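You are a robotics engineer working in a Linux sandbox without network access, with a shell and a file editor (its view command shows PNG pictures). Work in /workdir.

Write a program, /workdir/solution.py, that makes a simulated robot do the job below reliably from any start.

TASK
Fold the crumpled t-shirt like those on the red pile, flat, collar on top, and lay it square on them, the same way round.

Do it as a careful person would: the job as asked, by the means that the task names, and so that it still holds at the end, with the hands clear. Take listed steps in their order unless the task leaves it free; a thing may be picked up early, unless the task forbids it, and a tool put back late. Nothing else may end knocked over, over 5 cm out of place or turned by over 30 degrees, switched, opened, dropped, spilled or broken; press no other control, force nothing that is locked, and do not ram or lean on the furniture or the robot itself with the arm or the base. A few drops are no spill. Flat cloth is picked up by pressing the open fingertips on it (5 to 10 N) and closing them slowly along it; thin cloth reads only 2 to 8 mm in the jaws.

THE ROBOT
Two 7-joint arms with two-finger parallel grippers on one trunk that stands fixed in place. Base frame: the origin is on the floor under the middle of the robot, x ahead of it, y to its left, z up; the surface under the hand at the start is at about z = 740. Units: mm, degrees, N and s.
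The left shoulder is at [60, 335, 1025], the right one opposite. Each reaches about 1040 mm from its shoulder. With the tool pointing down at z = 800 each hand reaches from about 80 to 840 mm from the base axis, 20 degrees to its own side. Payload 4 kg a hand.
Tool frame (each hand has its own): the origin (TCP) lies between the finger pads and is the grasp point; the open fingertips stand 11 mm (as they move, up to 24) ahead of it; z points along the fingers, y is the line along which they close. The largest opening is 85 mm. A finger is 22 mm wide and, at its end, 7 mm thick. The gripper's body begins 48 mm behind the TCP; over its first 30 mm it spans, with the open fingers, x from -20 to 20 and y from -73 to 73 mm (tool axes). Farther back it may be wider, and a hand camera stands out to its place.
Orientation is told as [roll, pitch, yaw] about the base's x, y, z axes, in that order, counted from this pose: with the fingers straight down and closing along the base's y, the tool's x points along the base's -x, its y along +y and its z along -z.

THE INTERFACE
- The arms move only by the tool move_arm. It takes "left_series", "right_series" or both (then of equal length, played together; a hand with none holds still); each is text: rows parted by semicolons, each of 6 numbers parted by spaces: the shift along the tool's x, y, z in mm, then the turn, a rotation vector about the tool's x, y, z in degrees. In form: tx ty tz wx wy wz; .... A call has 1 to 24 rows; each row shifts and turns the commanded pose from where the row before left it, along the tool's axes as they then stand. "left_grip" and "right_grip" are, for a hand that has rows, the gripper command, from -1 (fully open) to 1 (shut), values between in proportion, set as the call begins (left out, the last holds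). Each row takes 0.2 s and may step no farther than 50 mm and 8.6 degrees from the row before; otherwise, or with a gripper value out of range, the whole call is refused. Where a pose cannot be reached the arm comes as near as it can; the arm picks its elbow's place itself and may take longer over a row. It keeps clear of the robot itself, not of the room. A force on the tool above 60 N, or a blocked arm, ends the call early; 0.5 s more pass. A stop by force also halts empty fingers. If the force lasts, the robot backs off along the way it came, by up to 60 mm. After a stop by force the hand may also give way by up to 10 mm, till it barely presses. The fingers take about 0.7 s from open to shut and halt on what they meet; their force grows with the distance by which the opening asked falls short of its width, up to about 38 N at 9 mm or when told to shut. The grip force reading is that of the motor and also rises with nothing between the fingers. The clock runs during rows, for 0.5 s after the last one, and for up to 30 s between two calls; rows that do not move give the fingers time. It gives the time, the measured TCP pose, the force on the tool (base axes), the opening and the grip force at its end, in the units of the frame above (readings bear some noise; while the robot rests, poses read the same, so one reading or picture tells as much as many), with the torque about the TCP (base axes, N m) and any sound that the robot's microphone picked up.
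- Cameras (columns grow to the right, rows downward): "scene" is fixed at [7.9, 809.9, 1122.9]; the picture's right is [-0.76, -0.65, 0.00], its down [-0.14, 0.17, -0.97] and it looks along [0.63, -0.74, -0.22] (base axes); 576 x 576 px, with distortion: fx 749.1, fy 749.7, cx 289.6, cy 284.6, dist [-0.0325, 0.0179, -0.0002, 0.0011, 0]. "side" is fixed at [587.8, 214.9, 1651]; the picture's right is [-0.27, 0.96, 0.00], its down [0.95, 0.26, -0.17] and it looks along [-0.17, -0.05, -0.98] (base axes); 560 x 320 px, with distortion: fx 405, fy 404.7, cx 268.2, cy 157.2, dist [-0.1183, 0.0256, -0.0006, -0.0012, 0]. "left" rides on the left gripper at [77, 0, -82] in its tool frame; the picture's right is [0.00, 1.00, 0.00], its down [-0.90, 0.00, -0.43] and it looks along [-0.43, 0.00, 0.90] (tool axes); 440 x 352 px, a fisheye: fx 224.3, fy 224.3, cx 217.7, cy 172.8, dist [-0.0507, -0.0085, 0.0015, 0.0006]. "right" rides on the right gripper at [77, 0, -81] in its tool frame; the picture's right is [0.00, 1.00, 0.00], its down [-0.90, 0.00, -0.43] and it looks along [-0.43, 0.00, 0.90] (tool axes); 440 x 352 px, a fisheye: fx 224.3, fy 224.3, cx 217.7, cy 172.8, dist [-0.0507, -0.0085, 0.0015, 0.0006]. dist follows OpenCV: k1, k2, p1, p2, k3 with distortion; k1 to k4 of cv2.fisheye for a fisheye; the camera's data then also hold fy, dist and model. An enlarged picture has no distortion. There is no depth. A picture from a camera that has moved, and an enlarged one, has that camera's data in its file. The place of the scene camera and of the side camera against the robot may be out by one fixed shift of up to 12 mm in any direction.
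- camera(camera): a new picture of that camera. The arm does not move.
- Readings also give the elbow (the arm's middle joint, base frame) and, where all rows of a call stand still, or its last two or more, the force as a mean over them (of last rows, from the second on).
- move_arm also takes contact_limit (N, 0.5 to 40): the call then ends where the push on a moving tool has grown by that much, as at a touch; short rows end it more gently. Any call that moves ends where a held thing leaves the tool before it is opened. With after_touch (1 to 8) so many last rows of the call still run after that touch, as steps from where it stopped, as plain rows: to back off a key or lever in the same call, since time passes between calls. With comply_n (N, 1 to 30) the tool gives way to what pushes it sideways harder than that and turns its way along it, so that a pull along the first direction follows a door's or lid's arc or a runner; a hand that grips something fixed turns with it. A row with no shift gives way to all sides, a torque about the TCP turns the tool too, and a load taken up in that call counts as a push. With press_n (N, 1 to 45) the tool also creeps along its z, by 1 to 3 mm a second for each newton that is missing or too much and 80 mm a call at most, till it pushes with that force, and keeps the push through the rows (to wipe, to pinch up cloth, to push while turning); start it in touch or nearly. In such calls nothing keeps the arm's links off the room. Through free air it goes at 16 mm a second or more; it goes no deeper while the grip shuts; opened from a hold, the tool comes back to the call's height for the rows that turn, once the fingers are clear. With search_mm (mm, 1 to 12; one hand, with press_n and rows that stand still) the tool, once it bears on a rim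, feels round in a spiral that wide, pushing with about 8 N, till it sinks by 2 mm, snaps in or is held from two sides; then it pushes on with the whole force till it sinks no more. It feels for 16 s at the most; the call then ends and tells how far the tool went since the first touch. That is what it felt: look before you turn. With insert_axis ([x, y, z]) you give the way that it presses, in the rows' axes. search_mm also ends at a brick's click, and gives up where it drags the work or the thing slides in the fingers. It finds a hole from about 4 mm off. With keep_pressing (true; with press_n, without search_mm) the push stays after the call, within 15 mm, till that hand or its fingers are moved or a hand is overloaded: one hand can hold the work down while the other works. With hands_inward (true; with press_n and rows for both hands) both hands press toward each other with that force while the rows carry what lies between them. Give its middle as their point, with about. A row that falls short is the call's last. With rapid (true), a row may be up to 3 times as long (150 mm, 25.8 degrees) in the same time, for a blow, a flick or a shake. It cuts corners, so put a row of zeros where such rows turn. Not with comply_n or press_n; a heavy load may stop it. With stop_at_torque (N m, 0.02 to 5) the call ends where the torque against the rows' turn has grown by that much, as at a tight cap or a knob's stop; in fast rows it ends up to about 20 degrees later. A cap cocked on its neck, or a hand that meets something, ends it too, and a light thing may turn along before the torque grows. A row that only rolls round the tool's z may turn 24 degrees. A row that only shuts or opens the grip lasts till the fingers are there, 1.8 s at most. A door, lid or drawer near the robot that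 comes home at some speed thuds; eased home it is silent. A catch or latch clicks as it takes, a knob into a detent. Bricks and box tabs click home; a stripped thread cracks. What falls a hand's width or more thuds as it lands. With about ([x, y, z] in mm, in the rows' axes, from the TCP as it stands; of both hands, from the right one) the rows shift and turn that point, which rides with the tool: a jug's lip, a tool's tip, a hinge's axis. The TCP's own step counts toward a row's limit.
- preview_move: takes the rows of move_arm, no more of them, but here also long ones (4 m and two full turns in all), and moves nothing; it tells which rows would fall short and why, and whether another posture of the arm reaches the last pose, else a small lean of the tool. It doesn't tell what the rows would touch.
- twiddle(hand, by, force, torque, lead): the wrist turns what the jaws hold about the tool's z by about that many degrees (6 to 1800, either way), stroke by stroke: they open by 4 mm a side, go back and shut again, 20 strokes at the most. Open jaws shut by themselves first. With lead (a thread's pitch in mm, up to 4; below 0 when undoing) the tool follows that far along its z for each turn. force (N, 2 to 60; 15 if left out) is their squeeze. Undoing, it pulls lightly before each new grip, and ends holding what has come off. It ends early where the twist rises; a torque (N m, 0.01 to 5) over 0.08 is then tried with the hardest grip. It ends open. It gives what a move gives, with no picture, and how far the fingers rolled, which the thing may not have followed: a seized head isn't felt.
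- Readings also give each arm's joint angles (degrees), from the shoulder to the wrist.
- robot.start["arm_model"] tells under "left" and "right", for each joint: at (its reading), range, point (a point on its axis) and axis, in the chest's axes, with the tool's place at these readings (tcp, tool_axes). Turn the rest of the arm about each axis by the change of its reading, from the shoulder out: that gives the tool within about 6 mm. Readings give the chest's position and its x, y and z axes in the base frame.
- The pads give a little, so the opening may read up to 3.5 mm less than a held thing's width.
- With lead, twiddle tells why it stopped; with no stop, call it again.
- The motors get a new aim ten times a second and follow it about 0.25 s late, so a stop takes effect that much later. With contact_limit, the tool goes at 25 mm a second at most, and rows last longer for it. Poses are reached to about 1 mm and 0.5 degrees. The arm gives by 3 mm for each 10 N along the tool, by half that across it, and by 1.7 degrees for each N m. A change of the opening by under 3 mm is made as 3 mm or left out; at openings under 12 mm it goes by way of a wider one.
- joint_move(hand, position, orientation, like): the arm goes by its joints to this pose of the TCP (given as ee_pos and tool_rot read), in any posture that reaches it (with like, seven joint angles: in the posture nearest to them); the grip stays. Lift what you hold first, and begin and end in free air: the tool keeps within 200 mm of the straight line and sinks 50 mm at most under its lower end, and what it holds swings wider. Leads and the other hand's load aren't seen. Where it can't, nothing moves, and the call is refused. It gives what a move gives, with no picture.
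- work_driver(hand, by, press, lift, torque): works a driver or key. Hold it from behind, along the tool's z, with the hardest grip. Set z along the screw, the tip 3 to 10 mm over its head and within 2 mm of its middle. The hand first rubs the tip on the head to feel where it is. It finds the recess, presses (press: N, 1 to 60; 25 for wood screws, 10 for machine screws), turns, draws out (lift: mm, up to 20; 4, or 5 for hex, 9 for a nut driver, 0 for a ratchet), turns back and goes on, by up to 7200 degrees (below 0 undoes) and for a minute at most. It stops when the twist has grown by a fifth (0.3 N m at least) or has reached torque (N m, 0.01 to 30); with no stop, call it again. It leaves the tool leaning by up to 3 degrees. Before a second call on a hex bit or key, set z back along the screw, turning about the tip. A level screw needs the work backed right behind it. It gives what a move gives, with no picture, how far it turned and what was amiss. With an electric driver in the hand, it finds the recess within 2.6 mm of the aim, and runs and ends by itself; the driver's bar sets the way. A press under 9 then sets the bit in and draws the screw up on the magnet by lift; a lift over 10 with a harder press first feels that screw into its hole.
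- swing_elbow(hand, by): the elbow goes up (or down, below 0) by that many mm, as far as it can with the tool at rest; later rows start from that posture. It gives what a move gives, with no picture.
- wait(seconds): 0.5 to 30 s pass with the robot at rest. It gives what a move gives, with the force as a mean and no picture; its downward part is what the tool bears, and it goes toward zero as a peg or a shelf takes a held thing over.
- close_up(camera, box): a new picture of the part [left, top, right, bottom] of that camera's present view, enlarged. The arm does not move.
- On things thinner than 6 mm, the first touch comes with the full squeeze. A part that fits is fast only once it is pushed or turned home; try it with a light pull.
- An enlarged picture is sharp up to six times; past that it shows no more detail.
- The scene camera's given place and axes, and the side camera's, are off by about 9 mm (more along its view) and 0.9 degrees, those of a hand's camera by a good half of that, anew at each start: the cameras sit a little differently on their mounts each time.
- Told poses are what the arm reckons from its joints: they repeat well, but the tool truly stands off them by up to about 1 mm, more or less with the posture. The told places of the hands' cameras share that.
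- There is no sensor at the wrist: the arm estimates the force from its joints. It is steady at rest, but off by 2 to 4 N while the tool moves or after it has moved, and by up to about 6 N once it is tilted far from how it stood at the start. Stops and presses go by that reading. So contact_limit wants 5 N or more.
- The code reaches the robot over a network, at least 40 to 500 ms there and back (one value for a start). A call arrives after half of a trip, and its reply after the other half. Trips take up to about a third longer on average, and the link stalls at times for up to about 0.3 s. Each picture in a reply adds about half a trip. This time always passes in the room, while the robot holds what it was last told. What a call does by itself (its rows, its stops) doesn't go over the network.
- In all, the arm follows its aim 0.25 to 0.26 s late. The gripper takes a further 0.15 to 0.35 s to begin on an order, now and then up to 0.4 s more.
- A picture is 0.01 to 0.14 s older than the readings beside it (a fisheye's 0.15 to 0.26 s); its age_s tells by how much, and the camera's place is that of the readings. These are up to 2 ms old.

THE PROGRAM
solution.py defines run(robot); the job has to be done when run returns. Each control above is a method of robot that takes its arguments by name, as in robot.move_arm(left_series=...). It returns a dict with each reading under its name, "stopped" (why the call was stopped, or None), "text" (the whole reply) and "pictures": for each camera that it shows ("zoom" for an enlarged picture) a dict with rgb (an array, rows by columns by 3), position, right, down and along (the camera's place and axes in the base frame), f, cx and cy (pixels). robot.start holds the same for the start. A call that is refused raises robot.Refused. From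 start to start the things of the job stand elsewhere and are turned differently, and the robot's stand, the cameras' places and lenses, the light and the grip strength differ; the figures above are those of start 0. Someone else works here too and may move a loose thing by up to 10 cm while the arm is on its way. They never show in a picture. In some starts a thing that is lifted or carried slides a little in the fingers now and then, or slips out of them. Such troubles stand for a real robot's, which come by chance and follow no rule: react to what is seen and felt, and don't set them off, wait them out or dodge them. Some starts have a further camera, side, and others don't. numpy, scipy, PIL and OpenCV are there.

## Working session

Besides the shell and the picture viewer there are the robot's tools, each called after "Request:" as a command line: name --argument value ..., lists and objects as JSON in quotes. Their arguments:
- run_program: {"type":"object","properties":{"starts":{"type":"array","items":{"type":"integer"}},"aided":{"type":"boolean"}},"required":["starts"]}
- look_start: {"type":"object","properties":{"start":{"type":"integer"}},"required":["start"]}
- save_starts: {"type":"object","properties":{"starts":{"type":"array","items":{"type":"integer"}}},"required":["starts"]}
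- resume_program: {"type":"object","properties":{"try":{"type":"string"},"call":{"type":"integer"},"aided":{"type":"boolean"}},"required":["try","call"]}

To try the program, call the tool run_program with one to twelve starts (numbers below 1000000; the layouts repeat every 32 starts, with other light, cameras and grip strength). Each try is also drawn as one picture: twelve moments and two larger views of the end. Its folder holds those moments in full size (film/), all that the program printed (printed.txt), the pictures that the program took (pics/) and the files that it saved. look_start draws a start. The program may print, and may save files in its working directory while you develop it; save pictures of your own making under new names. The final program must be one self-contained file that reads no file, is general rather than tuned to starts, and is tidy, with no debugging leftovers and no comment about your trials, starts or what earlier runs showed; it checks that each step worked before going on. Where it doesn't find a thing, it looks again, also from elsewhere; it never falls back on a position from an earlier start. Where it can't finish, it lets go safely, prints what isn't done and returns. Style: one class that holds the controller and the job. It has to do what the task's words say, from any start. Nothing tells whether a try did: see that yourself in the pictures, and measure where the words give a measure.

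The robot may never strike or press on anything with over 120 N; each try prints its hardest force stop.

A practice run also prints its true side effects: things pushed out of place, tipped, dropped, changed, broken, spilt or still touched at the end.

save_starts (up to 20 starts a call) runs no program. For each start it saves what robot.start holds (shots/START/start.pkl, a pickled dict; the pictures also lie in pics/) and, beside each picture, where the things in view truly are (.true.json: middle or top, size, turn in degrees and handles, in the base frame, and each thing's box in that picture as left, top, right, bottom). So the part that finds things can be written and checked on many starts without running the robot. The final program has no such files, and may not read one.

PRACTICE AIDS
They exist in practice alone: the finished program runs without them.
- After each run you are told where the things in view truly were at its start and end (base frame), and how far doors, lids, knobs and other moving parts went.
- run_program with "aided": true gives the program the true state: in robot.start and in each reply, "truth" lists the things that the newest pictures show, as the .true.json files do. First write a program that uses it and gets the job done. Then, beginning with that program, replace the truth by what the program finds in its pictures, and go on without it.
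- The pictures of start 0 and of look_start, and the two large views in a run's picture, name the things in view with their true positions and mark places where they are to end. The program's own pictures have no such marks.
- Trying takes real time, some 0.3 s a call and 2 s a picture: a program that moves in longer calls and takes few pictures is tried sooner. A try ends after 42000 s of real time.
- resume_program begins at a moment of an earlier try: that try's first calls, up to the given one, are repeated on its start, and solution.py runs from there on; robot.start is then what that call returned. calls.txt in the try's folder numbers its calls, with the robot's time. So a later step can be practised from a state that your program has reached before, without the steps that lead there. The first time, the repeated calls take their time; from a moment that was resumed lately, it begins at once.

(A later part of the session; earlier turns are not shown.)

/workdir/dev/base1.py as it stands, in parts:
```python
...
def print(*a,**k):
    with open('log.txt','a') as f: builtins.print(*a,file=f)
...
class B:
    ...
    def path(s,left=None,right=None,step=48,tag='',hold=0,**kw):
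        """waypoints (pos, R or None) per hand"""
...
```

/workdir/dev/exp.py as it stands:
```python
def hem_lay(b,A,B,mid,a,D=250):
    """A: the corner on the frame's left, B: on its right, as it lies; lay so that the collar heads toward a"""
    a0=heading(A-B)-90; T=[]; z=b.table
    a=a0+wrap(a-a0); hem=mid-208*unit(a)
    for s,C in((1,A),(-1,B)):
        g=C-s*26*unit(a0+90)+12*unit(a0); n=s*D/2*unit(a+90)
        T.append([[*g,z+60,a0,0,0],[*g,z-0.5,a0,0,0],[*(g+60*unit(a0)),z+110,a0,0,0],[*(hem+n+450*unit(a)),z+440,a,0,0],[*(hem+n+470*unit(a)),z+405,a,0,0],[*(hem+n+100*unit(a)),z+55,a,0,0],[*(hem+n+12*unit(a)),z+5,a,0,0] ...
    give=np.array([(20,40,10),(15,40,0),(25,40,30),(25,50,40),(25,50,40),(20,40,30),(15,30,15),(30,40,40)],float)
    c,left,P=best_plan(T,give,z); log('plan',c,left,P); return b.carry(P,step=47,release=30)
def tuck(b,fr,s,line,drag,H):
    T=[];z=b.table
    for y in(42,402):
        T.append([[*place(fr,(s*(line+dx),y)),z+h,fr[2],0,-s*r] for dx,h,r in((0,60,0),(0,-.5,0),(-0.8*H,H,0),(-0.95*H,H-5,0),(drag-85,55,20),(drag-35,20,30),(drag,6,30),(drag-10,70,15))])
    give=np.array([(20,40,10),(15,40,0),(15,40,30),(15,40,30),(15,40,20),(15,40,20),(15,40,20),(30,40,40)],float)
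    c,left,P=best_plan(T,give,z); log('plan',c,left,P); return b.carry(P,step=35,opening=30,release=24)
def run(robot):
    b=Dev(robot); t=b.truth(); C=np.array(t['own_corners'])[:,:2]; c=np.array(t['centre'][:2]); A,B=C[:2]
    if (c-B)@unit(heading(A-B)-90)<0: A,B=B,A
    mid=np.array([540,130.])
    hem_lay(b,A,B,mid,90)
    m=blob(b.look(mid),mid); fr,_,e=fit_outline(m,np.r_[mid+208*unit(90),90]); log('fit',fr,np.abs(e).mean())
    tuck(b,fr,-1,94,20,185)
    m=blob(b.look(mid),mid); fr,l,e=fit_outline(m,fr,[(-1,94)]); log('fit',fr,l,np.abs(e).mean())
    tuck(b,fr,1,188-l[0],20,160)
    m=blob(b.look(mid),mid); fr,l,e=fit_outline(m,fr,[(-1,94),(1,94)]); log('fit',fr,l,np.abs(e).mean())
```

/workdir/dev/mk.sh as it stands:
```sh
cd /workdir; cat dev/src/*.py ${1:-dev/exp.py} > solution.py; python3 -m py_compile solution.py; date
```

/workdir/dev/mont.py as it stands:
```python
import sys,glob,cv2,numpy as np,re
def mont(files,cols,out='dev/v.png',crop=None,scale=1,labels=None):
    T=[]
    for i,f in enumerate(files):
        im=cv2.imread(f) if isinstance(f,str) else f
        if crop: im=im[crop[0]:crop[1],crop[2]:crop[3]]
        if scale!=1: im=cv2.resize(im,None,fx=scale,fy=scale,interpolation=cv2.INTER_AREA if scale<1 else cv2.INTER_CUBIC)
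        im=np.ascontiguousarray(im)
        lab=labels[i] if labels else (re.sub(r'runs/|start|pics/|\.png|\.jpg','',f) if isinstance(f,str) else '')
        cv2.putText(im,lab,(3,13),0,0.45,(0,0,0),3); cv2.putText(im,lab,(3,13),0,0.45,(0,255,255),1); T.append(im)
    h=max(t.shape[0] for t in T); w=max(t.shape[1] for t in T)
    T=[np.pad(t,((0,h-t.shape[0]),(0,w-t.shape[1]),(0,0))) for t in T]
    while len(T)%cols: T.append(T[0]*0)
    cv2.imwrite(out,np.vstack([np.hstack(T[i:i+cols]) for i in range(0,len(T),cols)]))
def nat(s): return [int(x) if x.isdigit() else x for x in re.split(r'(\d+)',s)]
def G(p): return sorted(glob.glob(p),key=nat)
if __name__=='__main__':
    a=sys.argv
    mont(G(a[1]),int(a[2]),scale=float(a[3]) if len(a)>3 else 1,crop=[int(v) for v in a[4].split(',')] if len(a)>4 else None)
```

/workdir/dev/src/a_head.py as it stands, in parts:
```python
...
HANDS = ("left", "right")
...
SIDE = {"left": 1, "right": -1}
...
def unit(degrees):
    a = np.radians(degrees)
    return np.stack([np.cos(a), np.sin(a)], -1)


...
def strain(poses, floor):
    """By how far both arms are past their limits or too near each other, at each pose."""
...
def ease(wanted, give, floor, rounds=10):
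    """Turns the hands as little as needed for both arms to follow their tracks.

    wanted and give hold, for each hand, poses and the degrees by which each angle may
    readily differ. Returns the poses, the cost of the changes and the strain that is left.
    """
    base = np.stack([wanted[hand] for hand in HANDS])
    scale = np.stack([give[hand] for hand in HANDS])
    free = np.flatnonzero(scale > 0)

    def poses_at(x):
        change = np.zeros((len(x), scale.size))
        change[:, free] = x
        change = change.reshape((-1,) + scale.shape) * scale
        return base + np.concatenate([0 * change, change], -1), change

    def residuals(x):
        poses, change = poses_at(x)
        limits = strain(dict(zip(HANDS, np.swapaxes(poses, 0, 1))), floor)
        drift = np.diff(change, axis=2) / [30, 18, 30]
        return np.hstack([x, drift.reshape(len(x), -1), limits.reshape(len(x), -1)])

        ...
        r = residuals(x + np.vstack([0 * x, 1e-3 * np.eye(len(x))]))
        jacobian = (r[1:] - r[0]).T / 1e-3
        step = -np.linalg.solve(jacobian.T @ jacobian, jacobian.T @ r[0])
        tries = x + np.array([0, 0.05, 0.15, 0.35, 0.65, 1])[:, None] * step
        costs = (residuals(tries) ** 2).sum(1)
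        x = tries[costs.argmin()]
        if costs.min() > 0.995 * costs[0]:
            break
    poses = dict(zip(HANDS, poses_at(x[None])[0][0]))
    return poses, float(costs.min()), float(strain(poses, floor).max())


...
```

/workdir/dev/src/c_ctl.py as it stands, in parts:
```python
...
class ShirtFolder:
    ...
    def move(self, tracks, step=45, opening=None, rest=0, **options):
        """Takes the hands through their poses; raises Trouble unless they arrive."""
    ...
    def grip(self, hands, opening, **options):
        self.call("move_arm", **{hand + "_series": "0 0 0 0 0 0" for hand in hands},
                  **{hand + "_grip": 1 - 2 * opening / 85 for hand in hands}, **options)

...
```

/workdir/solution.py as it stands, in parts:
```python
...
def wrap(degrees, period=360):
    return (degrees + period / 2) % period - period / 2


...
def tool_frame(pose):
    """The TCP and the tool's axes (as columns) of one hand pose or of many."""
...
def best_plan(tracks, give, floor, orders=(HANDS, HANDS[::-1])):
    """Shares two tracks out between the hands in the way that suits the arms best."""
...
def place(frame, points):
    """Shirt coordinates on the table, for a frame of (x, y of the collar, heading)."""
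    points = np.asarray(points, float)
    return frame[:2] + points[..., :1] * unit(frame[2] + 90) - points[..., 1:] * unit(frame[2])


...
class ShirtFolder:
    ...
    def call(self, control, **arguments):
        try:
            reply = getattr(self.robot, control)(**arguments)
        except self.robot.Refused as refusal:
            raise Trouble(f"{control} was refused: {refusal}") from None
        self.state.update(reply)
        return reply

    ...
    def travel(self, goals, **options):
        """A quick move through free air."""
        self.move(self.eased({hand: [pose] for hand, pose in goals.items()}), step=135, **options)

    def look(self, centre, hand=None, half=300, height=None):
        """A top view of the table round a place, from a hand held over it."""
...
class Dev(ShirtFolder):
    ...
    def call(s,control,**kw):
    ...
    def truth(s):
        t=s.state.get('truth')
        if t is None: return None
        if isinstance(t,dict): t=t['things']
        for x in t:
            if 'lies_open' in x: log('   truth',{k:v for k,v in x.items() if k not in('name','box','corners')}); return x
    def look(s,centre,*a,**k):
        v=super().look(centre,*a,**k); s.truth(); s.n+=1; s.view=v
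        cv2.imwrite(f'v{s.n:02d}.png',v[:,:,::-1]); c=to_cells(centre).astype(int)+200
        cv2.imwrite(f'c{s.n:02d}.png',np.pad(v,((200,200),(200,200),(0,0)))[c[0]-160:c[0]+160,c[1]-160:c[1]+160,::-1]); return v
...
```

View /workdir/dev/v.png

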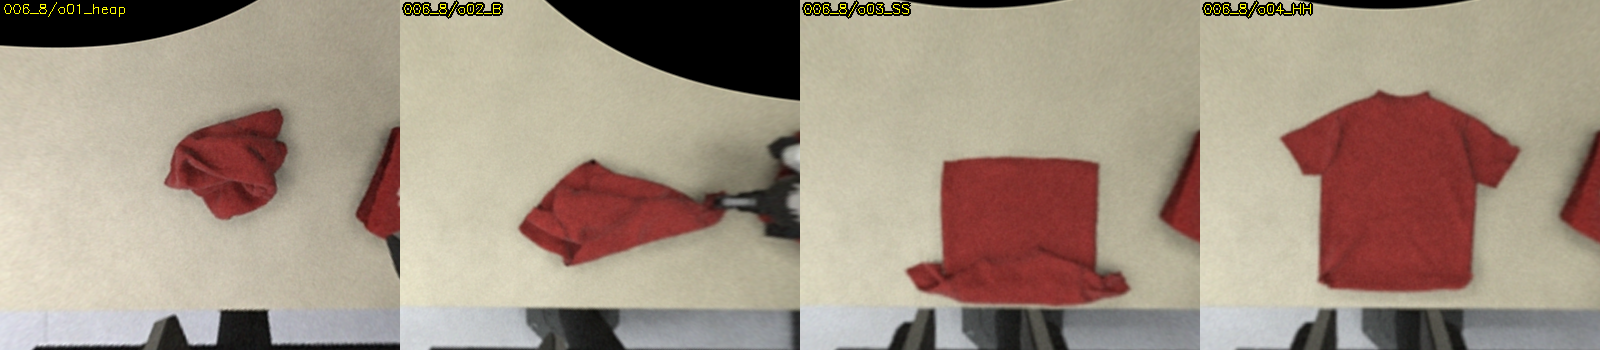

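Request:
resume_program --try "006_start8" --call 19 --aided true

```text
start 8: the program crashed; ended at 64 s after 4 calls; force stops 0; side effects: promo shirt is still touched; picture: runs/010_start8/film.png
truly, at the start (base frame, mm): red kids t-shirt middle [578.0, 24.0, 766.0], its own corners (two of the hem, then the upper outer ends) [[596.0, 18.0, 741.0], [559.0, 74.0, 741.0], [536.0, 109.0, 745.0], [648.0, -47.0, 741.0]], the middle of its top edge [572.0, 138.0, 741.0], 24% lying open; folded kids t-shirt middle [520.0, -338.0, 771.0], turned -112.0 degrees; folded kids t-shirt middle [529.0, -334.0, 750.0], turned -115.0 degrees
truly, at the end (base frame, mm): red kids t-shirt middle [393.0, 74.0, 773.0], its own corners (two of the hem, then the upper outer ends) [[510.0, -28.0, 885.0], [526.0, 206.0, 861.0], [349.0, 293.0, 745.0], [375.0, -124.0, 766.0]], the middle of its top edge [399.0, 86.0, 746.0], 51% lying open; folded kids t-shirt middle [520.0, -338.0, 771.0], turned -112.0 degrees; folded kids t-shirt middle [529.0, -334.0, 750.0], turned -115.0 degrees
Traceback (most recent call last):
  File "solution.py", line 412, in run
    hem_lay(b,A,B,mid,90)
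    ~~~~~~~^^^^^^^^^^^^^^
  File "solution.py", line 401, in hem_lay
    c,left,P=best_plan(T,give,z); log('plan',c,left,P); return b.carry(P,step=47,release=30)
                                                               ~~~~~~~^^^^^^^^^^^^^^^^^^^^^^
  File "solution.py", line 357, in carry
    self.move({hand: poses[2:-1] for hand, poses in plan.items()}, step=step)
    ~~~~~~~~~^^^^^^^^^^^^^^^^^^^^^^^^^^^^^^^^^^^^^^^^^^^^^^^^^^^^^^^^^^^^^^^^
  File "solution.py", line 306, in move
    raise Trouble(f"the {hand} hand fell short")
<run_path>.Trouble: the left hand fell short
```

```bash
cd /workdir; cut -c1-260 runs/010_start8/log.txt; python3 dev/mont.py 'runs/010*/c0*.png' 3 1.6
```

```text
   truth {'centre': [395.0, 60.0, 747.0], 'top_z': 772.0, 'own_corners': [[577.0, -98.0, 744.0], [580.0, 216.0, 746.0], [349.0, 289.0, 745.0], [354.0, -126.0, 768.0]], 'lies_open': 0.67, 'neck': [392.0, 74.0, 746.0]}
plan 49.10822404183316 1.7805039050404616 {'left': array([[ 567.8,  190.1,  800. ,   -0.4,  -22.8,    0. ],
       [ 567.8,  190.1,  739.5,   -0.2,  -27.4,    0. ],
       [ 507.8,  190.7,  850. ,    1.7,  -37.5,   -2.6],
       [ 665. ,  372. , 1180. ,  -96.9,  -82.9,    8.6],
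       [ 665. ,  392. , 1145. ,  -92.8,  -83.9,   11.6],
       [ 665. ,   22. ,  795. ,  -97.8,  -33.6,   10.5],
       [ 665. ,  -66. ,  745. ,  -94.7,  -13.3,   10.2],
       [ 665. ,  -78. ,  810. ,  -93.6,   -9.5,   10.9]]), 'right': array([[ 565.2,  -71.9,  800. , -206.4,   11.1,    0. ],
       [ 565.2,  -71.9,  739.5, -205.7,   13.3,    0. ],
       [ 505.3,  -71.3,  850. , -203.6,   18.2,  -13.5],
       [ 415. ,  372. , 1180. , -279.9,   26.9,  -40.6],
       [ 415. ,  392. , 1145. , -278.7,   28.2,  -34.4],
       [ 415. ,   22. ,  795. , -264.5,   35. ,   -1.9],
       [ 415. ,  -66. ,  745. , -269. ,   22.9,   -0.3],
       [ 415. ,  -78. ,  810. , -269.5,   19.1,   -0.2]])}
[    2] #1 t=55.2 carry>pinch>move 7r  L[568, 189, 799, -1, -23, 0] F[0.7, -0.4, -1.3] w32.4 R[565, -72, 799, 154, 11, 0] F[-0.1, -0.9, 0.8] w32.0
[    6] #2 t=56.4 carry>pinch>move 3r  L[568, 191, 742, 0, -28, 0] F[-0.7, -0.2, 3.0] w32.4 R[566, -71, 741, 154, 13, 0] F[-0.7, 1.3, 3.9] w32.4
[   51] #3 t=62.0 carry>pinch>grip 1r  L[568, 189, 742, 0, -27, 0] F[-0.6, -1.3, 3.1] w3.2 R[566, -70, 742, 155, 14, 0] F[-0.7, 2.3, 4.9] w4.9
[   67] #4 t=64.0 hem_lay>carry>move 24r  L[518, 203, 871, -5, -41, -2] F[-0.9, -1.8, -2.5] w3.2 R[493, -12, 892, 146, 19, -17] F[-0.2, 1.1, 0.1] w4.3
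      ! left hand out of reach, approached as far as the arm can: row 5 (row 5: joint 6 at its end (1 is at the shoulder); short by 25.0 mm and 7.0 degrees)Traceback (most recent call last):
  File "/workdir/dev/mont.py", line 19, in <module>
    mont(G(a[1]),int(a[2]),scale=float(a[3]) if len(a)>3 else 1,crop=[int(v) for v in a[4].split(',')] if len(a)>4 else None)
    ~~~~^^^^^^^^^^^^^^^^^^^^^^^^^^^^^^^^^^^^^^^^^^^^^^^^^^^^^^^^^^^^^^^^^^^^^^^^^^^^^^^^^^^^^^^^^^^^^^^^^^^^^^^^^^^^^^^^^^^^^
  File "/workdir/dev/mont.py", line 11, in mont
    h=max(t.shape[0] for t in T); w=max(t.shape[1] for t in T)
ValueError: max() iterable argument is empty
```

View /workdir/dev/v.png

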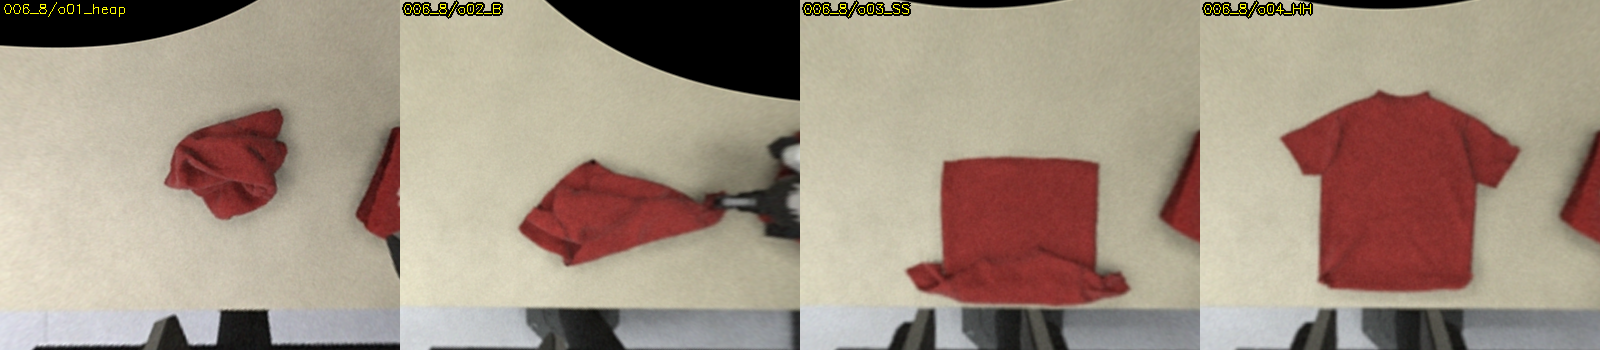

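```bash
cd /workdir; python3 - <<'E'
s=open('dev/src/a_head.py').read()
s=s.replace('''    def residuals(x):
        poses, change = poses_at(x)
        limits = strain(dict(zip(HANDS, np.swapaxes(poses, 0, 1))), floor)
''','''    def strain_along(poses):
        between = [poses[:, :, :-1] + t * np.diff(poses, axis=2) for t in (1 / 3, 2 / 3)]
        return strain(dict(zip(HANDS, np.swapaxes(np.concatenate([poses] + between, 2), 0, 1))), floor)

    def residuals(x):
        poses, change = poses_at(x)
        limits = strain_along(poses)
''')
s=s.replace('''    poses = dict(zip(HANDS, poses_at(x[None])[0][0]))
    return poses, float(costs.min()), float(strain(poses, floor).max())''','''    poses = poses_at(x[None])[0]
    return dict(zip(HANDS, poses[0])), float(costs.min()), float(strain_along(poses).max())''')
s=s.replace("    scale = np.stack([give[hand] for hand in HANDS])\n","    base[..., 3] = np.unwrap(base[..., 3], period=360)\n    scale = np.stack([give[hand] for hand in HANDS])\n")
open('dev/src/a_head.py','w').write(s)
s=open('dev/exp.py').read()
s=s.replace("mid=np.array([540,130.])","mid=np.array([520,90.])").replace("hem_lay(b,A,B,mid,90)","hem_lay(b,A,B,mid,180)").replace("np.r_[mid+208*unit(90),90]","np.r_[mid+208*unit(180),180]")
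s=s.replace("tuck(b,fr,-1,94,20,185)","tuck(b,fr,1,94,20,185)").replace("fr,[(-1,94)])","fr,[(1,94)])").replace("tuck(b,fr,1,188-l[0],20,160)","tuck(b,fr,-1,188-l[0],20,160)")
s=s.replace("450*unit(a)","420*unit(a)").replace("470*unit(a)","455*unit(a)")
open('dev/exp.py','w').write(s)
E
sh dev/mk.sh; cat > dev/t.py <<'E'
exec(open('solution.py').read())
log=print
class Fake:
    table=740
    def carry(s,*a,**k): pass
t=time.time(); hem_lay(Fake(),np.array([577,-98.]),np.array([580,216.]),np.array([520,90.]),180); print(time.time()-t)
t=time.time(); tuck(Fake(),np.array([312,90,180.]),1,94,20,185); print(time.time()-t)
tuck(Fake(),np.array([312,90,180.]),-1,94,20,160)
E
python3 dev/t.py
```

```text
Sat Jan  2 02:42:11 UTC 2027
plan 0.4555401453561106 0.005315998013827539 {'left': array([[ 567.8,  190.1,  800. ,   -0.5,    0. ,    0. ],
       [ 567.8,  190.1,  739.5,   -0.5,    0. ,    0. ],
       [ 507.8,  190.7,  850. ,   -0.5,    0. ,    0. ],
       [ 308. ,  215. , 1180. ,    0. ,    0. ,    0. ],
       [ 273. ,  215. , 1145. ,    0. ,    0. ,    0. ],
       [ 628. ,  215. ,  795. ,    0. ,    0. ,    0. ],
       [ 716. ,  215. ,  745. ,    0. ,    0. ,    0. ],
       [ 728. ,  215. ,  810. ,    0. ,    0. ,    0. ]]), 'right': array([[ 565.2,  -71.9,  800. ,   -0.5,    0.1,    0. ],
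       [ 565.2,  -71.9,  739.5,   -0.5,    0.1,    0. ],
       [ 505.3,  -71.3,  850. ,   -0.5,    0.1,   -0. ],
       [ 308. ,  -35. , 1180. ,   -0. ,    0.2,   -0. ],
       [ 273. ,  -35. , 1145. ,   -0. ,    0.3,   -0. ],
       [ 628. ,  -35. ,  795. ,   -0. ,    0.4,   -0. ],
       [ 716. ,  -35. ,  745. ,   -0. ,    0.6,   -0. ],
       [ 728. ,  -35. ,  810. ,   -0. ,    3.1,    2.4]])}
0.5787746906280518
plan 2.3795070808491796 0.4033576011964328 {'left': array([[714. ,  -4. , 800. , 359.6,   4.6,  -0.4],
       [714. ,  -4. , 739.5, 360.1,   3.5,   0. ],
       [714. , 144. , 925. , 359.9,  -0.3,  -0.9],
       [714. , 171.7, 920. , 359.9,  -1.7,  -0.7],
       [714. ,  61. , 795. , 359.3,   7.5,  17.6],
       [714. ,  11. , 760. , 356.3,  14.6,  24. ],
       [714. , -24. , 746. , 355.6,  17.6,  22.3],
       [714. , -14. , 810. , 357.8,  14.7,  10.1]]), 'right': array([[354. ,  -4. , 800. , 360. ,   3.2,   0. ],
       [354. ,  -4. , 739.5, 360. ,   3.8,   0. ],
       [354. , 144. , 925. , 359.8,   5.3,   2.6],
       [354. , 171.8, 920. , 359.9,   4.3,   6. ],
       [354. ,  61. , 795. , 360. ,   2.8,  21.5],
       [354. ,  11. , 760. , 360. ,   1.9,  30.4],
       [354. , -24. , 746. , 360. ,   1.4,  30.1],
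       [354. , -14. , 810. , 360. ,   1.2,  15.1]])}
0.5284507274627686
plan 2.005055214220479 0.39466235612161427 {'left': array([[714. , 184. , 800. , 359.9,   4.6,  -0.3],
       [714. , 184. , 739.5, 360. ,   3.9,   0. ],
       [714. ,  56. , 900. , 360. ,   4.1,  -3.4],
       [714. ,  32. , 895. , 360.1,   4.3,  -3.2],
       [714. , 119. , 795. , 360.6,   7.9, -20.8],
       [714. , 169. , 760. , 360.7,   9.6, -30.3],
       [714. , 204. , 746. , 361.1,  10.8, -30. ],
       [714. , 194. , 810. , 361.3,  11.1, -17.1]]), 'right': array([[354. , 184. , 800. , 359.9,  -4.8,   0.7],
       [354. , 184. , 739.5, 360. ,  -3.4,   0. ],
       [354. ,  56. , 900. , 359.9,  -2.7,   2.6],
       [354. ,  32. , 895. , 359.9,  -3.2,   2.1],
       [354. , 119. , 795. , 359.3,  -4.4, -18.3],
       [354. , 169. , 760. , 359. ,  -4.1, -24.9],
       [354. , 204. , 746. , 360.4,  -3.1, -19.2],
       [354. , 194. , 810. , 356.2,  -5.3, -18.4]])}
```

Request:
resume_program --try "006_start8" --call 19 --aided true

```text
start 8: the program ran to its end; ended at 119 s after 28 calls; force stops 0; side effects: none; picture: runs/011_start8/film.png
truly, at the start (base frame, mm): red kids t-shirt middle [578.0, 24.0, 766.0], its own corners (two of the hem, then the upper outer ends) [[596.0, 18.0, 741.0], [559.0, 74.0, 741.0], [536.0, 109.0, 745.0], [648.0, -47.0, 741.0]], the middle of its top edge [572.0, 138.0, 741.0], 24% lying open; folded kids t-shirt middle [520.0, -338.0, 771.0], turned -112.0 degrees; folded kids t-shirt middle [529.0, -334.0, 750.0], turned -115.0 degrees
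truly, at the end (base frame, mm): red kids t-shirt middle [505.0, 82.0, 747.0], its own corners (two of the hem, then the upper outer ends) [[727.0, 37.0, 742.0], [730.0, 128.0, 742.0], [399.0, 67.0, 746.0], [387.0, 81.0, 746.0]], the middle of its top edge [310.0, 86.0, 742.0], 57% lying open
```

```bash
cd /workdir; grep -v '^       \[' runs/011_start8/log.txt| cut -c1-260 ; python3 dev/mont.py 'runs/011*/c0*.png' 3 1.6
```

```text
   truth {'centre': [395.0, 60.0, 747.0], 'top_z': 772.0, 'own_corners': [[577.0, -98.0, 744.0], [580.0, 216.0, 746.0], [349.0, 289.0, 745.0], [354.0, -126.0, 768.0]], 'lies_open': 0.67, 'neck': [392.0, 74.0, 746.0]}
plan 0.4555401453561106 0.005315998013827539 {'left': array([[ 567.8,  190.1,  800. ,   -0.5,    0. ,    0. ],
[    2] #1 t=54.2 carry>pinch>move 4r  L[568, 189, 801, -1, 0, 0] F[-0.1, -1.5, 0.4] w32.4 R[565, -71, 799, -1, 0, 0] F[0.4, 0.6, 1.6] w32.0
[    6] #2 t=55.4 carry>pinch>move 3r  L[569, 190, 742, -1, 0, 0] F[0.0, -1.9, 5.6] w32.4 R[566, -71, 742, 0, 0, 0] F[-0.3, 0.3, 1.9] w32.4
[   63] #3 t=61.0 carry>pinch>grip 1r  L[569, 189, 742, -1, 1, 0] F[-1.5, -1.8, 8.1] w4.0 R[565, -70, 742, 0, 0, 1] F[-1.2, 1.9, 6.0] w2.3
[  113] #4 t=66.3 hem_lay>carry>move 24r  L[596, 216, 823, 0, 0, 0] F[-1.9, -1.3, -0.4] w2.3 R[597, -36, 824, 0, 0, 0] F[-0.4, 2.0, -0.1] w2.3
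[  128] #5 t=67.9 hem_lay>carry>move 4r  L[716, 215, 744, 0, 0, 0] F[-0.8, -1.5, 2.1] w2.3 R[716, -35, 745, 0, 1, 0] F[-1.4, 1.8, 0.3] w2.3
[  140] #6 t=69.3 hem_lay>carry>grip 1r  L[716, 215, 745, 0, 0, 0] F[-1.0, -1.3, 0.7] w30.4 R[716, -35, 745, 0, 1, 0] F[-1.4, 2.0, 0.2] w30.4
[  146] #7 t=70.4 hem_lay>carry>move 2r  L[728, 215, 810, 0, 0, 0] F[-0.3, -0.9, 0.2] w30.4 R[727, -35, 810, 0, 3, 2] F[-0.3, -0.4, 0.1] w30.4
[  148] #8 t=73.6 look>travel>move 8r  L[481, 111, 1180, -28, 18, 0] F[-0.9, -0.1, 0.0] w85.1 R[328, -619, 1069, -45, 0, 0] F[-0.7, 1.1, 0.7] w85.1
   truth {'centre': [506.0, 93.0, 745.0], 'top_z': 774.0, 'own_corners': [[731.0, -56.0, 742.0], [719.0, 234.0, 742.0], [430.0, 311.0, 742.0], [420.0, -80.0, 741.0]], 'lies_open': 0.93, 'neck': [304.0, 94.0, 742.0]}
fit [298.9  85.8 181.5] 8.351726
plan 3.358165109501766 0.060847553550956945 {'left': array([[343.3,  -7.1, 800. , 361.5,  -0.1,   0. ],
[  153] #11 t=78.0 carry>pinch>move 6r  L[341, -5, 800, 1, 0, 0] F[-0.6, -1.3, -0.2] w30.4 R[702, 2, 799, 1, 3, 0] F[0.1, 0.5, 1.8] w30.1
[  159] #12 t=79.2 carry>pinch>move 3r  L[343, -8, 742, 1, 0, 0] F[-0.9, -0.7, 4.1] w30.4 R[703, 3, 742, 1, 2, 0] F[-1.0, 2.3, 2.3] w30.1
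[  276] #13 t=84.7 carry>pinch>grip 1r  L[344, -8, 742, 2, 0, 0] F[1.2, -0.5, 6.5] w3.6 R[704, 3, 742, 1, 1, 0] F[-1.8, 1.7, 4.6] w4.3
[  373] #14 t=89.5 tuck>carry>move 17r  L[343, -26, 744, 1, -1, 29] F[-0.7, -2.2, 0.9] w3.6 R[704, -17, 743, 1, 1, 31] F[0.1, 1.0, 1.1] w4.3
[  391] #15 t=90.7 tuck>carry>grip 1r  L[343, -26, 744, 2, -1, 29] F[-0.5, -1.7, 1.7] w23.9 R[703, -17, 742, 1, 1, 31] F[-0.2, 1.6, 2.8] w24.8
[  405] #16 t=92.6 tuck>carry>move 3r  L[344, -18, 808, 2, -1, 13] F[-1.2, -2.1, -1.6] w23.6 R[704, -10, 811, 1, 1, 16] F[-1.1, 1.3, 0.1] w24.5
[  408] #17 t=96.1 look>travel>move 8r  L[480, 113, 1180, -28, 18, 0] F[-0.9, -0.3, 2.0] w85.1 R[331, -619, 1069, -45, 0, 0] F[0.6, 1.4, 0.3] w84.8
   truth {'centre': [506.0, 88.0, 746.0], 'top_z': 763.0, 'own_corners': [[730.0, 31.0, 745.0], [722.0, 206.0, 742.0], [408.0, 302.0, 744.0], [383.0, 54.0, 753.0]], 'lies_open': 0.76, 'neck': [308.0, 61.0, 742.0]}
fit [301.8  61.8 180.9] [97.4] 3.8337135
plan 0.9633908615665548 0.10170623307118376 {'left': array([[702.4, 158.7, 800. , 360.9,   2.7,  -0.2],
[  413] #20 t=100.2 carry>pinch>move 7r  L[703, 158, 802, 1, 3, 0] F[-0.9, -0.6, -0.8] w30.1 R[343, 152, 799, 1, -2, 0] F[-0.6, 0.8, 0.7] w30.4
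[  420] #21 t=101.4 carry>pinch>move 3r  L[702, 158, 742, 1, 3, 0] F[-0.3, -1.3, 4.2] w30.1 R[343, 154, 742, 1, -2, 0] F[-1.2, 0.3, 3.3] w30.4
[  520] #22 t=107.0 carry>pinch>grip 1r  L[703, 159, 742, 1, 3, 0] F[-1.6, -1.7, 5.0] w4.3 R[343, 154, 742, 1, -2, 0] F[-0.4, 1.9, 2.7] w4.0
[  600] #23 t=111.4 tuck>carry>move 15r  L[701, 179, 742, 1, 7, -31] F[-1.5, 0.5, 0.7] w4.0 R[342, 172, 744, 1, -5, -25] F[-0.4, 0.0, 0.7] w3.6
[  622] #24 t=112.8 tuck>carry>grip 1r  L[702, 179, 743, 1, 7, -31] F[-1.2, -0.8, 3.0] w24.8 R[342, 172, 745, 1, -5, -26] F[-0.9, 0.5, 2.7] w23.6
[  635] #25 t=114.8 tuck>carry>move 3r  L[702, 171, 809, 3, 9, -14] F[-0.5, 0.5, 0.4] w23.9 R[343, 164, 808, -1, -7, -15] F[-1.3, 0.8, 1.1] w23.6
[  638] #26 t=119.0 look>travel>move 9r  L[480, 111, 1181, -28, 18, 0] F[-1.7, 0.1, 0.5] w85.1 R[331, -620, 1071, -45, 0, 0] F[-0.4, 2.1, 0.0] w84.8
   truth {'centre': [505.0, 82.0, 747.0], 'top_z': 766.0, 'own_corners': [[727.0, 37.0, 742.0], [730.0, 128.0, 742.0], [399.0, 67.0, 746.0], [387.0, 81.0, 746.0]], 'lies_open': 0.57, 'neck': [310.0, 86.0, 742.0]}
fit [312.7  97.1 181.3] [ 78.  121.1] 3.7029457
```

View /workdir/dev/v.png

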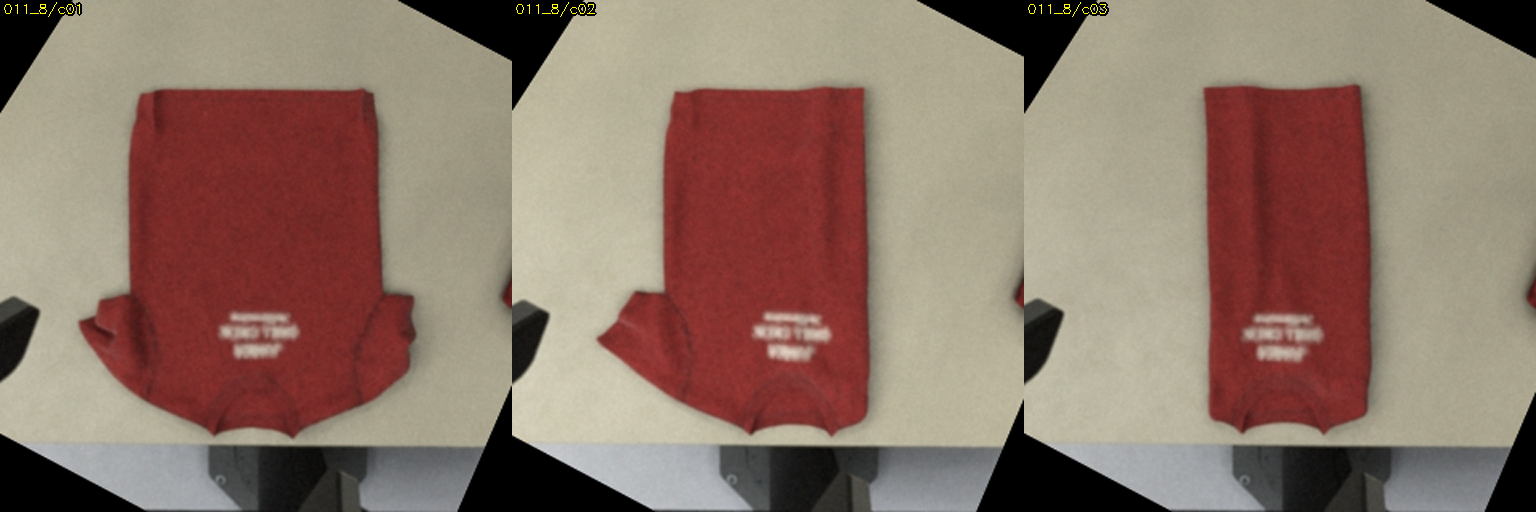

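```bash
cd /workdir; tail -3 runs/011_start8/calls.txt; cp dev/exp.py dev/exp011.py; python3 - <<'E'
s=open('dev/exp.py').read()
s=s[:s.index('def run')]+'''
def half(b,fr,goal,top,fold=229,X=74):
    T=[]; z=b.table; a0=fr[2]; goal=goal.copy(); goal[2]=a=a0+wrap(goal[2]-a0)
    for s in(1,-1):
        x=s*X
        T.append([[*place(fr,(x,fold)),z+60,a0,0,0],[*place(fr,(x,fold)),z+1,a0,0,0],[*place(fr,(x,fold-130)),z+190,a0,0,0],[*place(fr,(x,fold-170)),top+250,a0,0,0],
          [*place(goal,(x,-45)),top+245,a,0,0],[*place(goal,(x,-45)),top+205,a,0,0],[*place(goal,(x,fold-80)),top+50,a,20,0],[*place(goal,(x,fold-14)),top+6,a,35,0],[*place(goal,(x,fold+10)),top+60,a,25,0]])
    give=np.array([(20,10,30),(12,0,30),(15,30,20),(15,40,25),(15,40,25),(15,40,25),(12,25,20),(10,20,15),(30,40,40)],float)
    T=np.array(T)
    # closing along the axis: the hand's yaw is across it
    T[...,3]+=90; T[...,5]=-T[...,4]; T[...,4]=0; give=give[:,[0,2,1]]
    c,left,P=best_plan(T,give,z); log('plan',c,left,P); return b.carry(P,step=35,opening=30,release=24)
def run(robot):
    b=Dev(robot); t=b.truth()
    c=np.array([520,-338.]); goal=np.r_[c+114*unit(-112),-112]
    half(b,np.array([298,78,181.]),goal,782)
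    b.look(c,height=800,half=200)
    b.travel({'right':np.array([330,-330,860,0,55,0.])},rest=1); b.call('camera',camera='right')
'''
open('dev/exp.py','w').write(s)
E
sh dev/mk.sh; cat > dev/t.py <<'E'
exec(open('solution.py').read())
log=print
class Fake:
    table=740
    def carry(s,*a,**k): pass
c=np.array([520,-338.]); goal=np.r_[c+114*unit(-112),-112]
half(Fake(),np.array([298,78,181.]),goal,782)
print(tool_frame([0,0,0,90,0,-30])[1][:,2])
E
python3 dev/t.py
```

```text
45 119.0 s move_arm
46 119.0 s camera
47 119.2 s close_up
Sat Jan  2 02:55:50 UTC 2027
plan 27.01549030293401 1.5559297657412365 {'left': array([[ 525.7,  156. ,  800. ,  270.4,  -18.8,   -0.6],
       [ 525.7,  156. ,  741. ,  270.5,  -14.8,    0. ],
       [ 395.7,  153.7,  930. ,  270.4,   -5.2,   -5.1],
       [ 355.7,  153. , 1032. ,  273.3,    4.8,  -15.9],
       [ 391.8, -457.7, 1027. ,  338.9,   11.7,  -38.5],
       [ 391.8, -457.7,  987. ,  338.2,   11.6,  -35.7],
       [ 464.5, -277.8,  832. ,  336.3,   -2.6,  -24.8],
       [ 489.2, -216.6,  788. ,  330.9,  -11.4,  -29.5],
       [ 498.2, -194.4,  842. ,  334.5,   -9.1,  -23.4]]), 'right': array([[ 528.3,    8. ,  800. ,  271.6,  -22.5,    0.7],
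       [ 528.3,    8. ,  741. ,  271.5,  -19.8,    0. ],
       [ 398.3,    5.7,  930. ,  280. ,  -11.7,   -6.2],
       [ 358.3,    5. , 1032. ,  282.9,  -13.4,  -17. ],
       [ 529. , -513.1, 1027. ,  341.3,   -8.4,  -27.2],
       [ 529. , -513.1,  987. ,  342.2,   -1.8,  -28.8],
       [ 601.7, -333.3,  832. ,  336.3,   -6.9,  -20.8],
       [ 626.4, -272.1,  788. ,  331.8,  -15.1,  -22.9],
       [ 635.4, -249.8,  842. ,  332.8,  -13.4,  -17.6]])}
[ 0.5 -0.  -0.9]
```

Request:
resume_program --try "011_start8" --call 47 --aided true

```text
start 8: the program ran to its end; ended at 144 s after 12 calls; force stops 0; side effects: none; picture: runs/012_start8/film.png
truly, at the start (base frame, mm): red kids t-shirt middle [578.0, 24.0, 766.0], its own corners (two of the hem, then the upper outer ends) [[596.0, 18.0, 741.0], [559.0, 74.0, 741.0], [536.0, 109.0, 745.0], [648.0, -47.0, 741.0]], the middle of its top edge [572.0, 138.0, 741.0], 24% lying open; folded kids t-shirt middle [520.0, -338.0, 771.0], turned -112.0 degrees; folded kids t-shirt middle [529.0, -334.0, 750.0], turned -115.0 degrees
truly, at the end (base frame, mm): red kids t-shirt middle [518.0, -337.0, 791.0], its own corners (two of the hem, then the upper outer ends) [[616.0, -457.0, 750.0], [409.0, -398.0, 779.0], [401.0, -392.0, 782.0], [593.0, -447.0, 787.0]], the middle of its top edge [464.0, -429.0, 778.0], 37% lying open; folded kids t-shirt middle [520.0, -338.0, 771.0], turned -112.0 degrees; folded kids t-shirt middle [529.0, -334.0, 750.0], turned -115.0 degrees
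```

```bash
cd /workdir; grep -v '^       \[' runs/012_start8/log.txt| cut -c1-260 ; ls runs/012_start8/pics; python3 dev/mont.py 'runs/012*/pics/0[0-9][1-9]*.png' 3 1
```

```text
   truth {'centre': [505.0, 82.0, 747.0], 'top_z': 766.0, 'own_corners': [[727.0, 37.0, 742.0], [730.0, 128.0, 742.0], [399.0, 67.0, 746.0], [387.0, 81.0, 746.0]], 'lies_open': 0.57, 'neck': [310.0, 86.0, 742.0]}
plan 27.01549030293401 1.5559297657412365 {'left': array([[ 525.7,  156. ,  800. ,  270.4,  -18.8,   -0.6],
[    2] #1 t=122.1 carry>pinch>move 6r  L[525, 155, 800, -90, -19, -1] F[-0.5, -3.6, 0.9] w29.5 R[528, 8, 800, -88, -22, 0] F[1.2, 1.0, 0.5] w30.1
[    6] #2 t=123.3 carry>pinch>move 3r  L[527, 157, 743, -90, -15, 0] F[-2.0, -1.8, 5.4] w29.5 R[530, 9, 743, -89, -20, 0] F[-0.6, 0.1, 4.7] w30.1
[   18] #3 t=124.7 carry>pinch>grip 1r  L[528, 156, 744, -90, -15, 0] F[-0.1, -3.2, 5.7] w2.3 R[530, 8, 744, -89, -20, 1] F[-0.7, 0.9, 5.0] w2.9
[   62] #4 t=130.1 half>carry>move 24r  L[381, -288, 1025, -39, 10, -32] F[-0.4, 0.2, 0.2] w2.3 R[483, -370, 1026, -35, -10, -24] F[-1.2, 1.7, 1.1] w2.9
[  103] #5 t=135.0 half>carry>move 18r  L[488, -216, 787, -29, -12, -29] F[-0.6, -1.0, -0.4] w2.3 R[627, -273, 789, -28, -15, -23] F[0.0, 0.0, 2.3] w2.9
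[  120] #6 t=137.2 half>carry>grip 1r  L[488, -216, 787, -29, -11, -30] F[-0.7, -0.7, -0.2] w24.5 R[626, -273, 789, -29, -15, -23] F[0.5, 0.7, 1.0] w23.6
[  127] #7 t=138.1 half>carry>move 2r  L[498, -195, 842, -25, -9, -23] F[-1.5, 0.2, -1.3] w24.5 R[636, -249, 841, -27, -14, -18] F[0.4, -1.2, 1.5] w23.6
[  129] #8 t=141.4 look>travel>move 9r  L[333, 621, 1070, 45, 0, 0] F[-0.8, -1.2, -0.1] w85.1 R[474, -337, 1180, 0, 18, 0] F[-0.2, 1.2, 1.1] w85.1
   truth {'centre': [518.0, -337.0, 791.0], 'top_z': 817.0, 'own_corners': [[616.0, -457.0, 750.0], [409.0, -398.0, 779.0], [401.0, -392.0, 782.0], [593.0, -447.0, 787.0]], 'lies_open': 0.37, 'neck': [464.0, -429.0, 778.0]}
[  131] #11 t=143.6 run>travel>move 4r  R[330, -329, 860, -8, 4, -4] F[-0.6, 1.5, 0.6] w85.1
068_zoom.json
068_zoom.png
079_right.json
079_right.png
080_zoom.json
080_zoom.png
082_right.json
082_right.png
```

View /workdir/runs/012_start8/film.png

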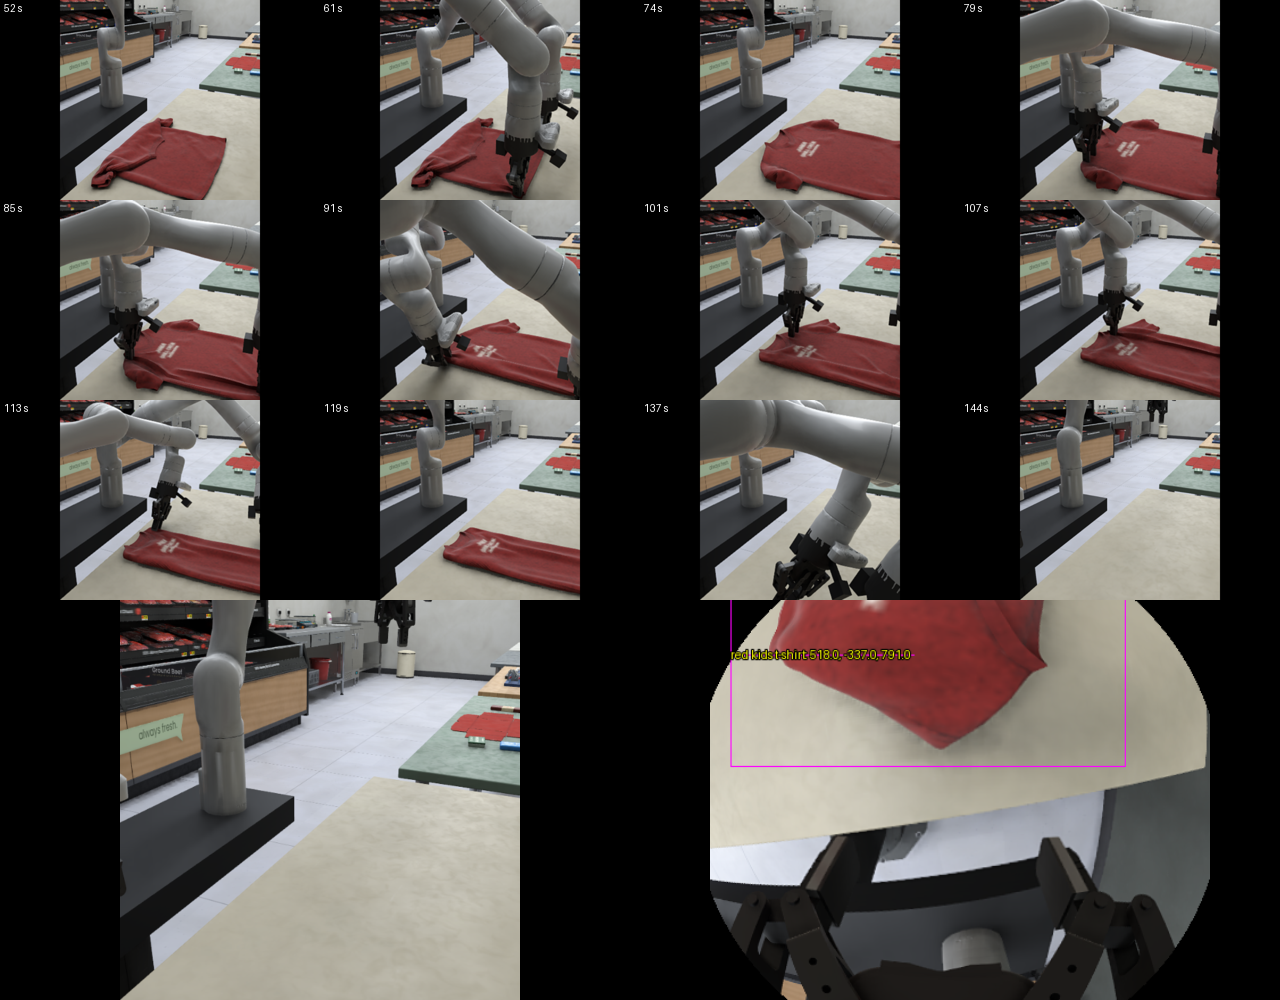

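View /workdir/dev/v.png

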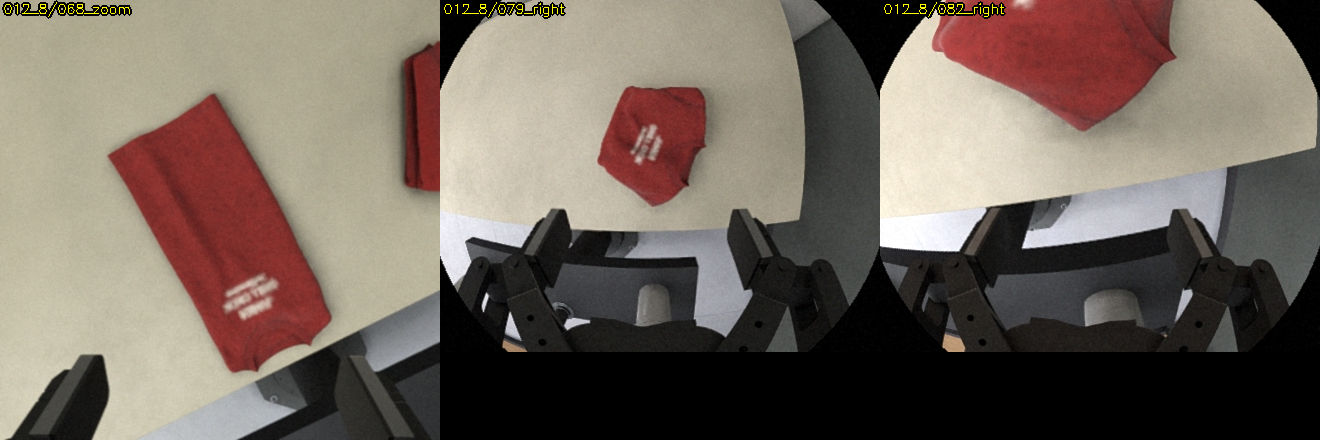

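```bash
cd /workdir; cp dev/exp.py dev/exp012.py; python3 - <<'E'
s=open('dev/exp.py').read()
s=s[:s.index('def run')]+'''
def run(robot):
    b=Dev(robot); t=b.truth(); fr=np.array([298,80,181.]); z=740; fold=229
    V={'left':(-60,50),'right':(88,40)}; P={}
    for h,(x,w) in V.items():
        yaw=SIDE[h]*90
        P[h]=np.array([[*place(fr,(x,y)),z+k,yaw,-8,0] for y,k in((fold,60),(fold,10),(fold,-1),(fold-60,120),(fold-100,260),(fold-100,215),(fold+70,50),(fold+135,6),(fold+150,70))])
    b.move({h:P[h][:1] for h in P},step=135,**{h+'_grip':1-2*V[h][1]/85 for h in V})
    b.move({h:P[h][1:3] for h in P}); b.grip(HANDS,0)
    b.move({h:P[h][3:5] for h in P},step=35,rest=2)
    for c in('scene','side','left','right'): b.call('camera',camera=c)
    b.truth()
    b.move({h:P[h][5:8] for h in P},step=35); b.grip(HANDS,24); b.move({h:P[h][8:] for h in P})
    b.look(np.array([560,80.]),half=200)
'''
open('dev/exp.py','w').write(s)
E
sh dev/mk.sh
cat > dev/show.sh <<'E'
cd /workdir; d=$(ls -d runs/* | tail -1); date; echo $d; grep -v '^       \[' $d/log.txt| cut -c1-230
python3 - <<P
import sys,glob; sys.path.insert(0,'dev')
from mont import *
fs=G('$d/pics/*.png'); n=${1:-6}
mont(fs[-n:],${2:-3})
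P
E
```

```text
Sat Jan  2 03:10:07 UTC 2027
```

Request:
resume_program --try "011_start8" --call 47 --aided true

```text
start 8: the program ran to its end; ended at 140 s after 14 calls; force stops 0; side effects: none; picture: runs/013_start8/film.png
truly, at the start (base frame, mm): red kids t-shirt middle [578.0, 24.0, 766.0], its own corners (two of the hem, then the upper outer ends) [[596.0, 18.0, 741.0], [559.0, 74.0, 741.0], [536.0, 109.0, 745.0], [648.0, -47.0, 741.0]], the middle of its top edge [572.0, 138.0, 741.0], 24% lying open; folded kids t-shirt middle [520.0, -338.0, 771.0], turned -112.0 degrees; folded kids t-shirt middle [529.0, -334.0, 750.0], turned -115.0 degrees
truly, at the end (base frame, mm): red kids t-shirt middle [577.0, 87.0, 753.0], its own corners (two of the hem, then the upper outer ends) [[490.0, 29.0, 747.0], [502.0, 129.0, 750.0], [528.0, 74.0, 748.0], [508.0, 39.0, 754.0]], the middle of its top edge [464.0, 104.0, 742.0], 32% lying open
```

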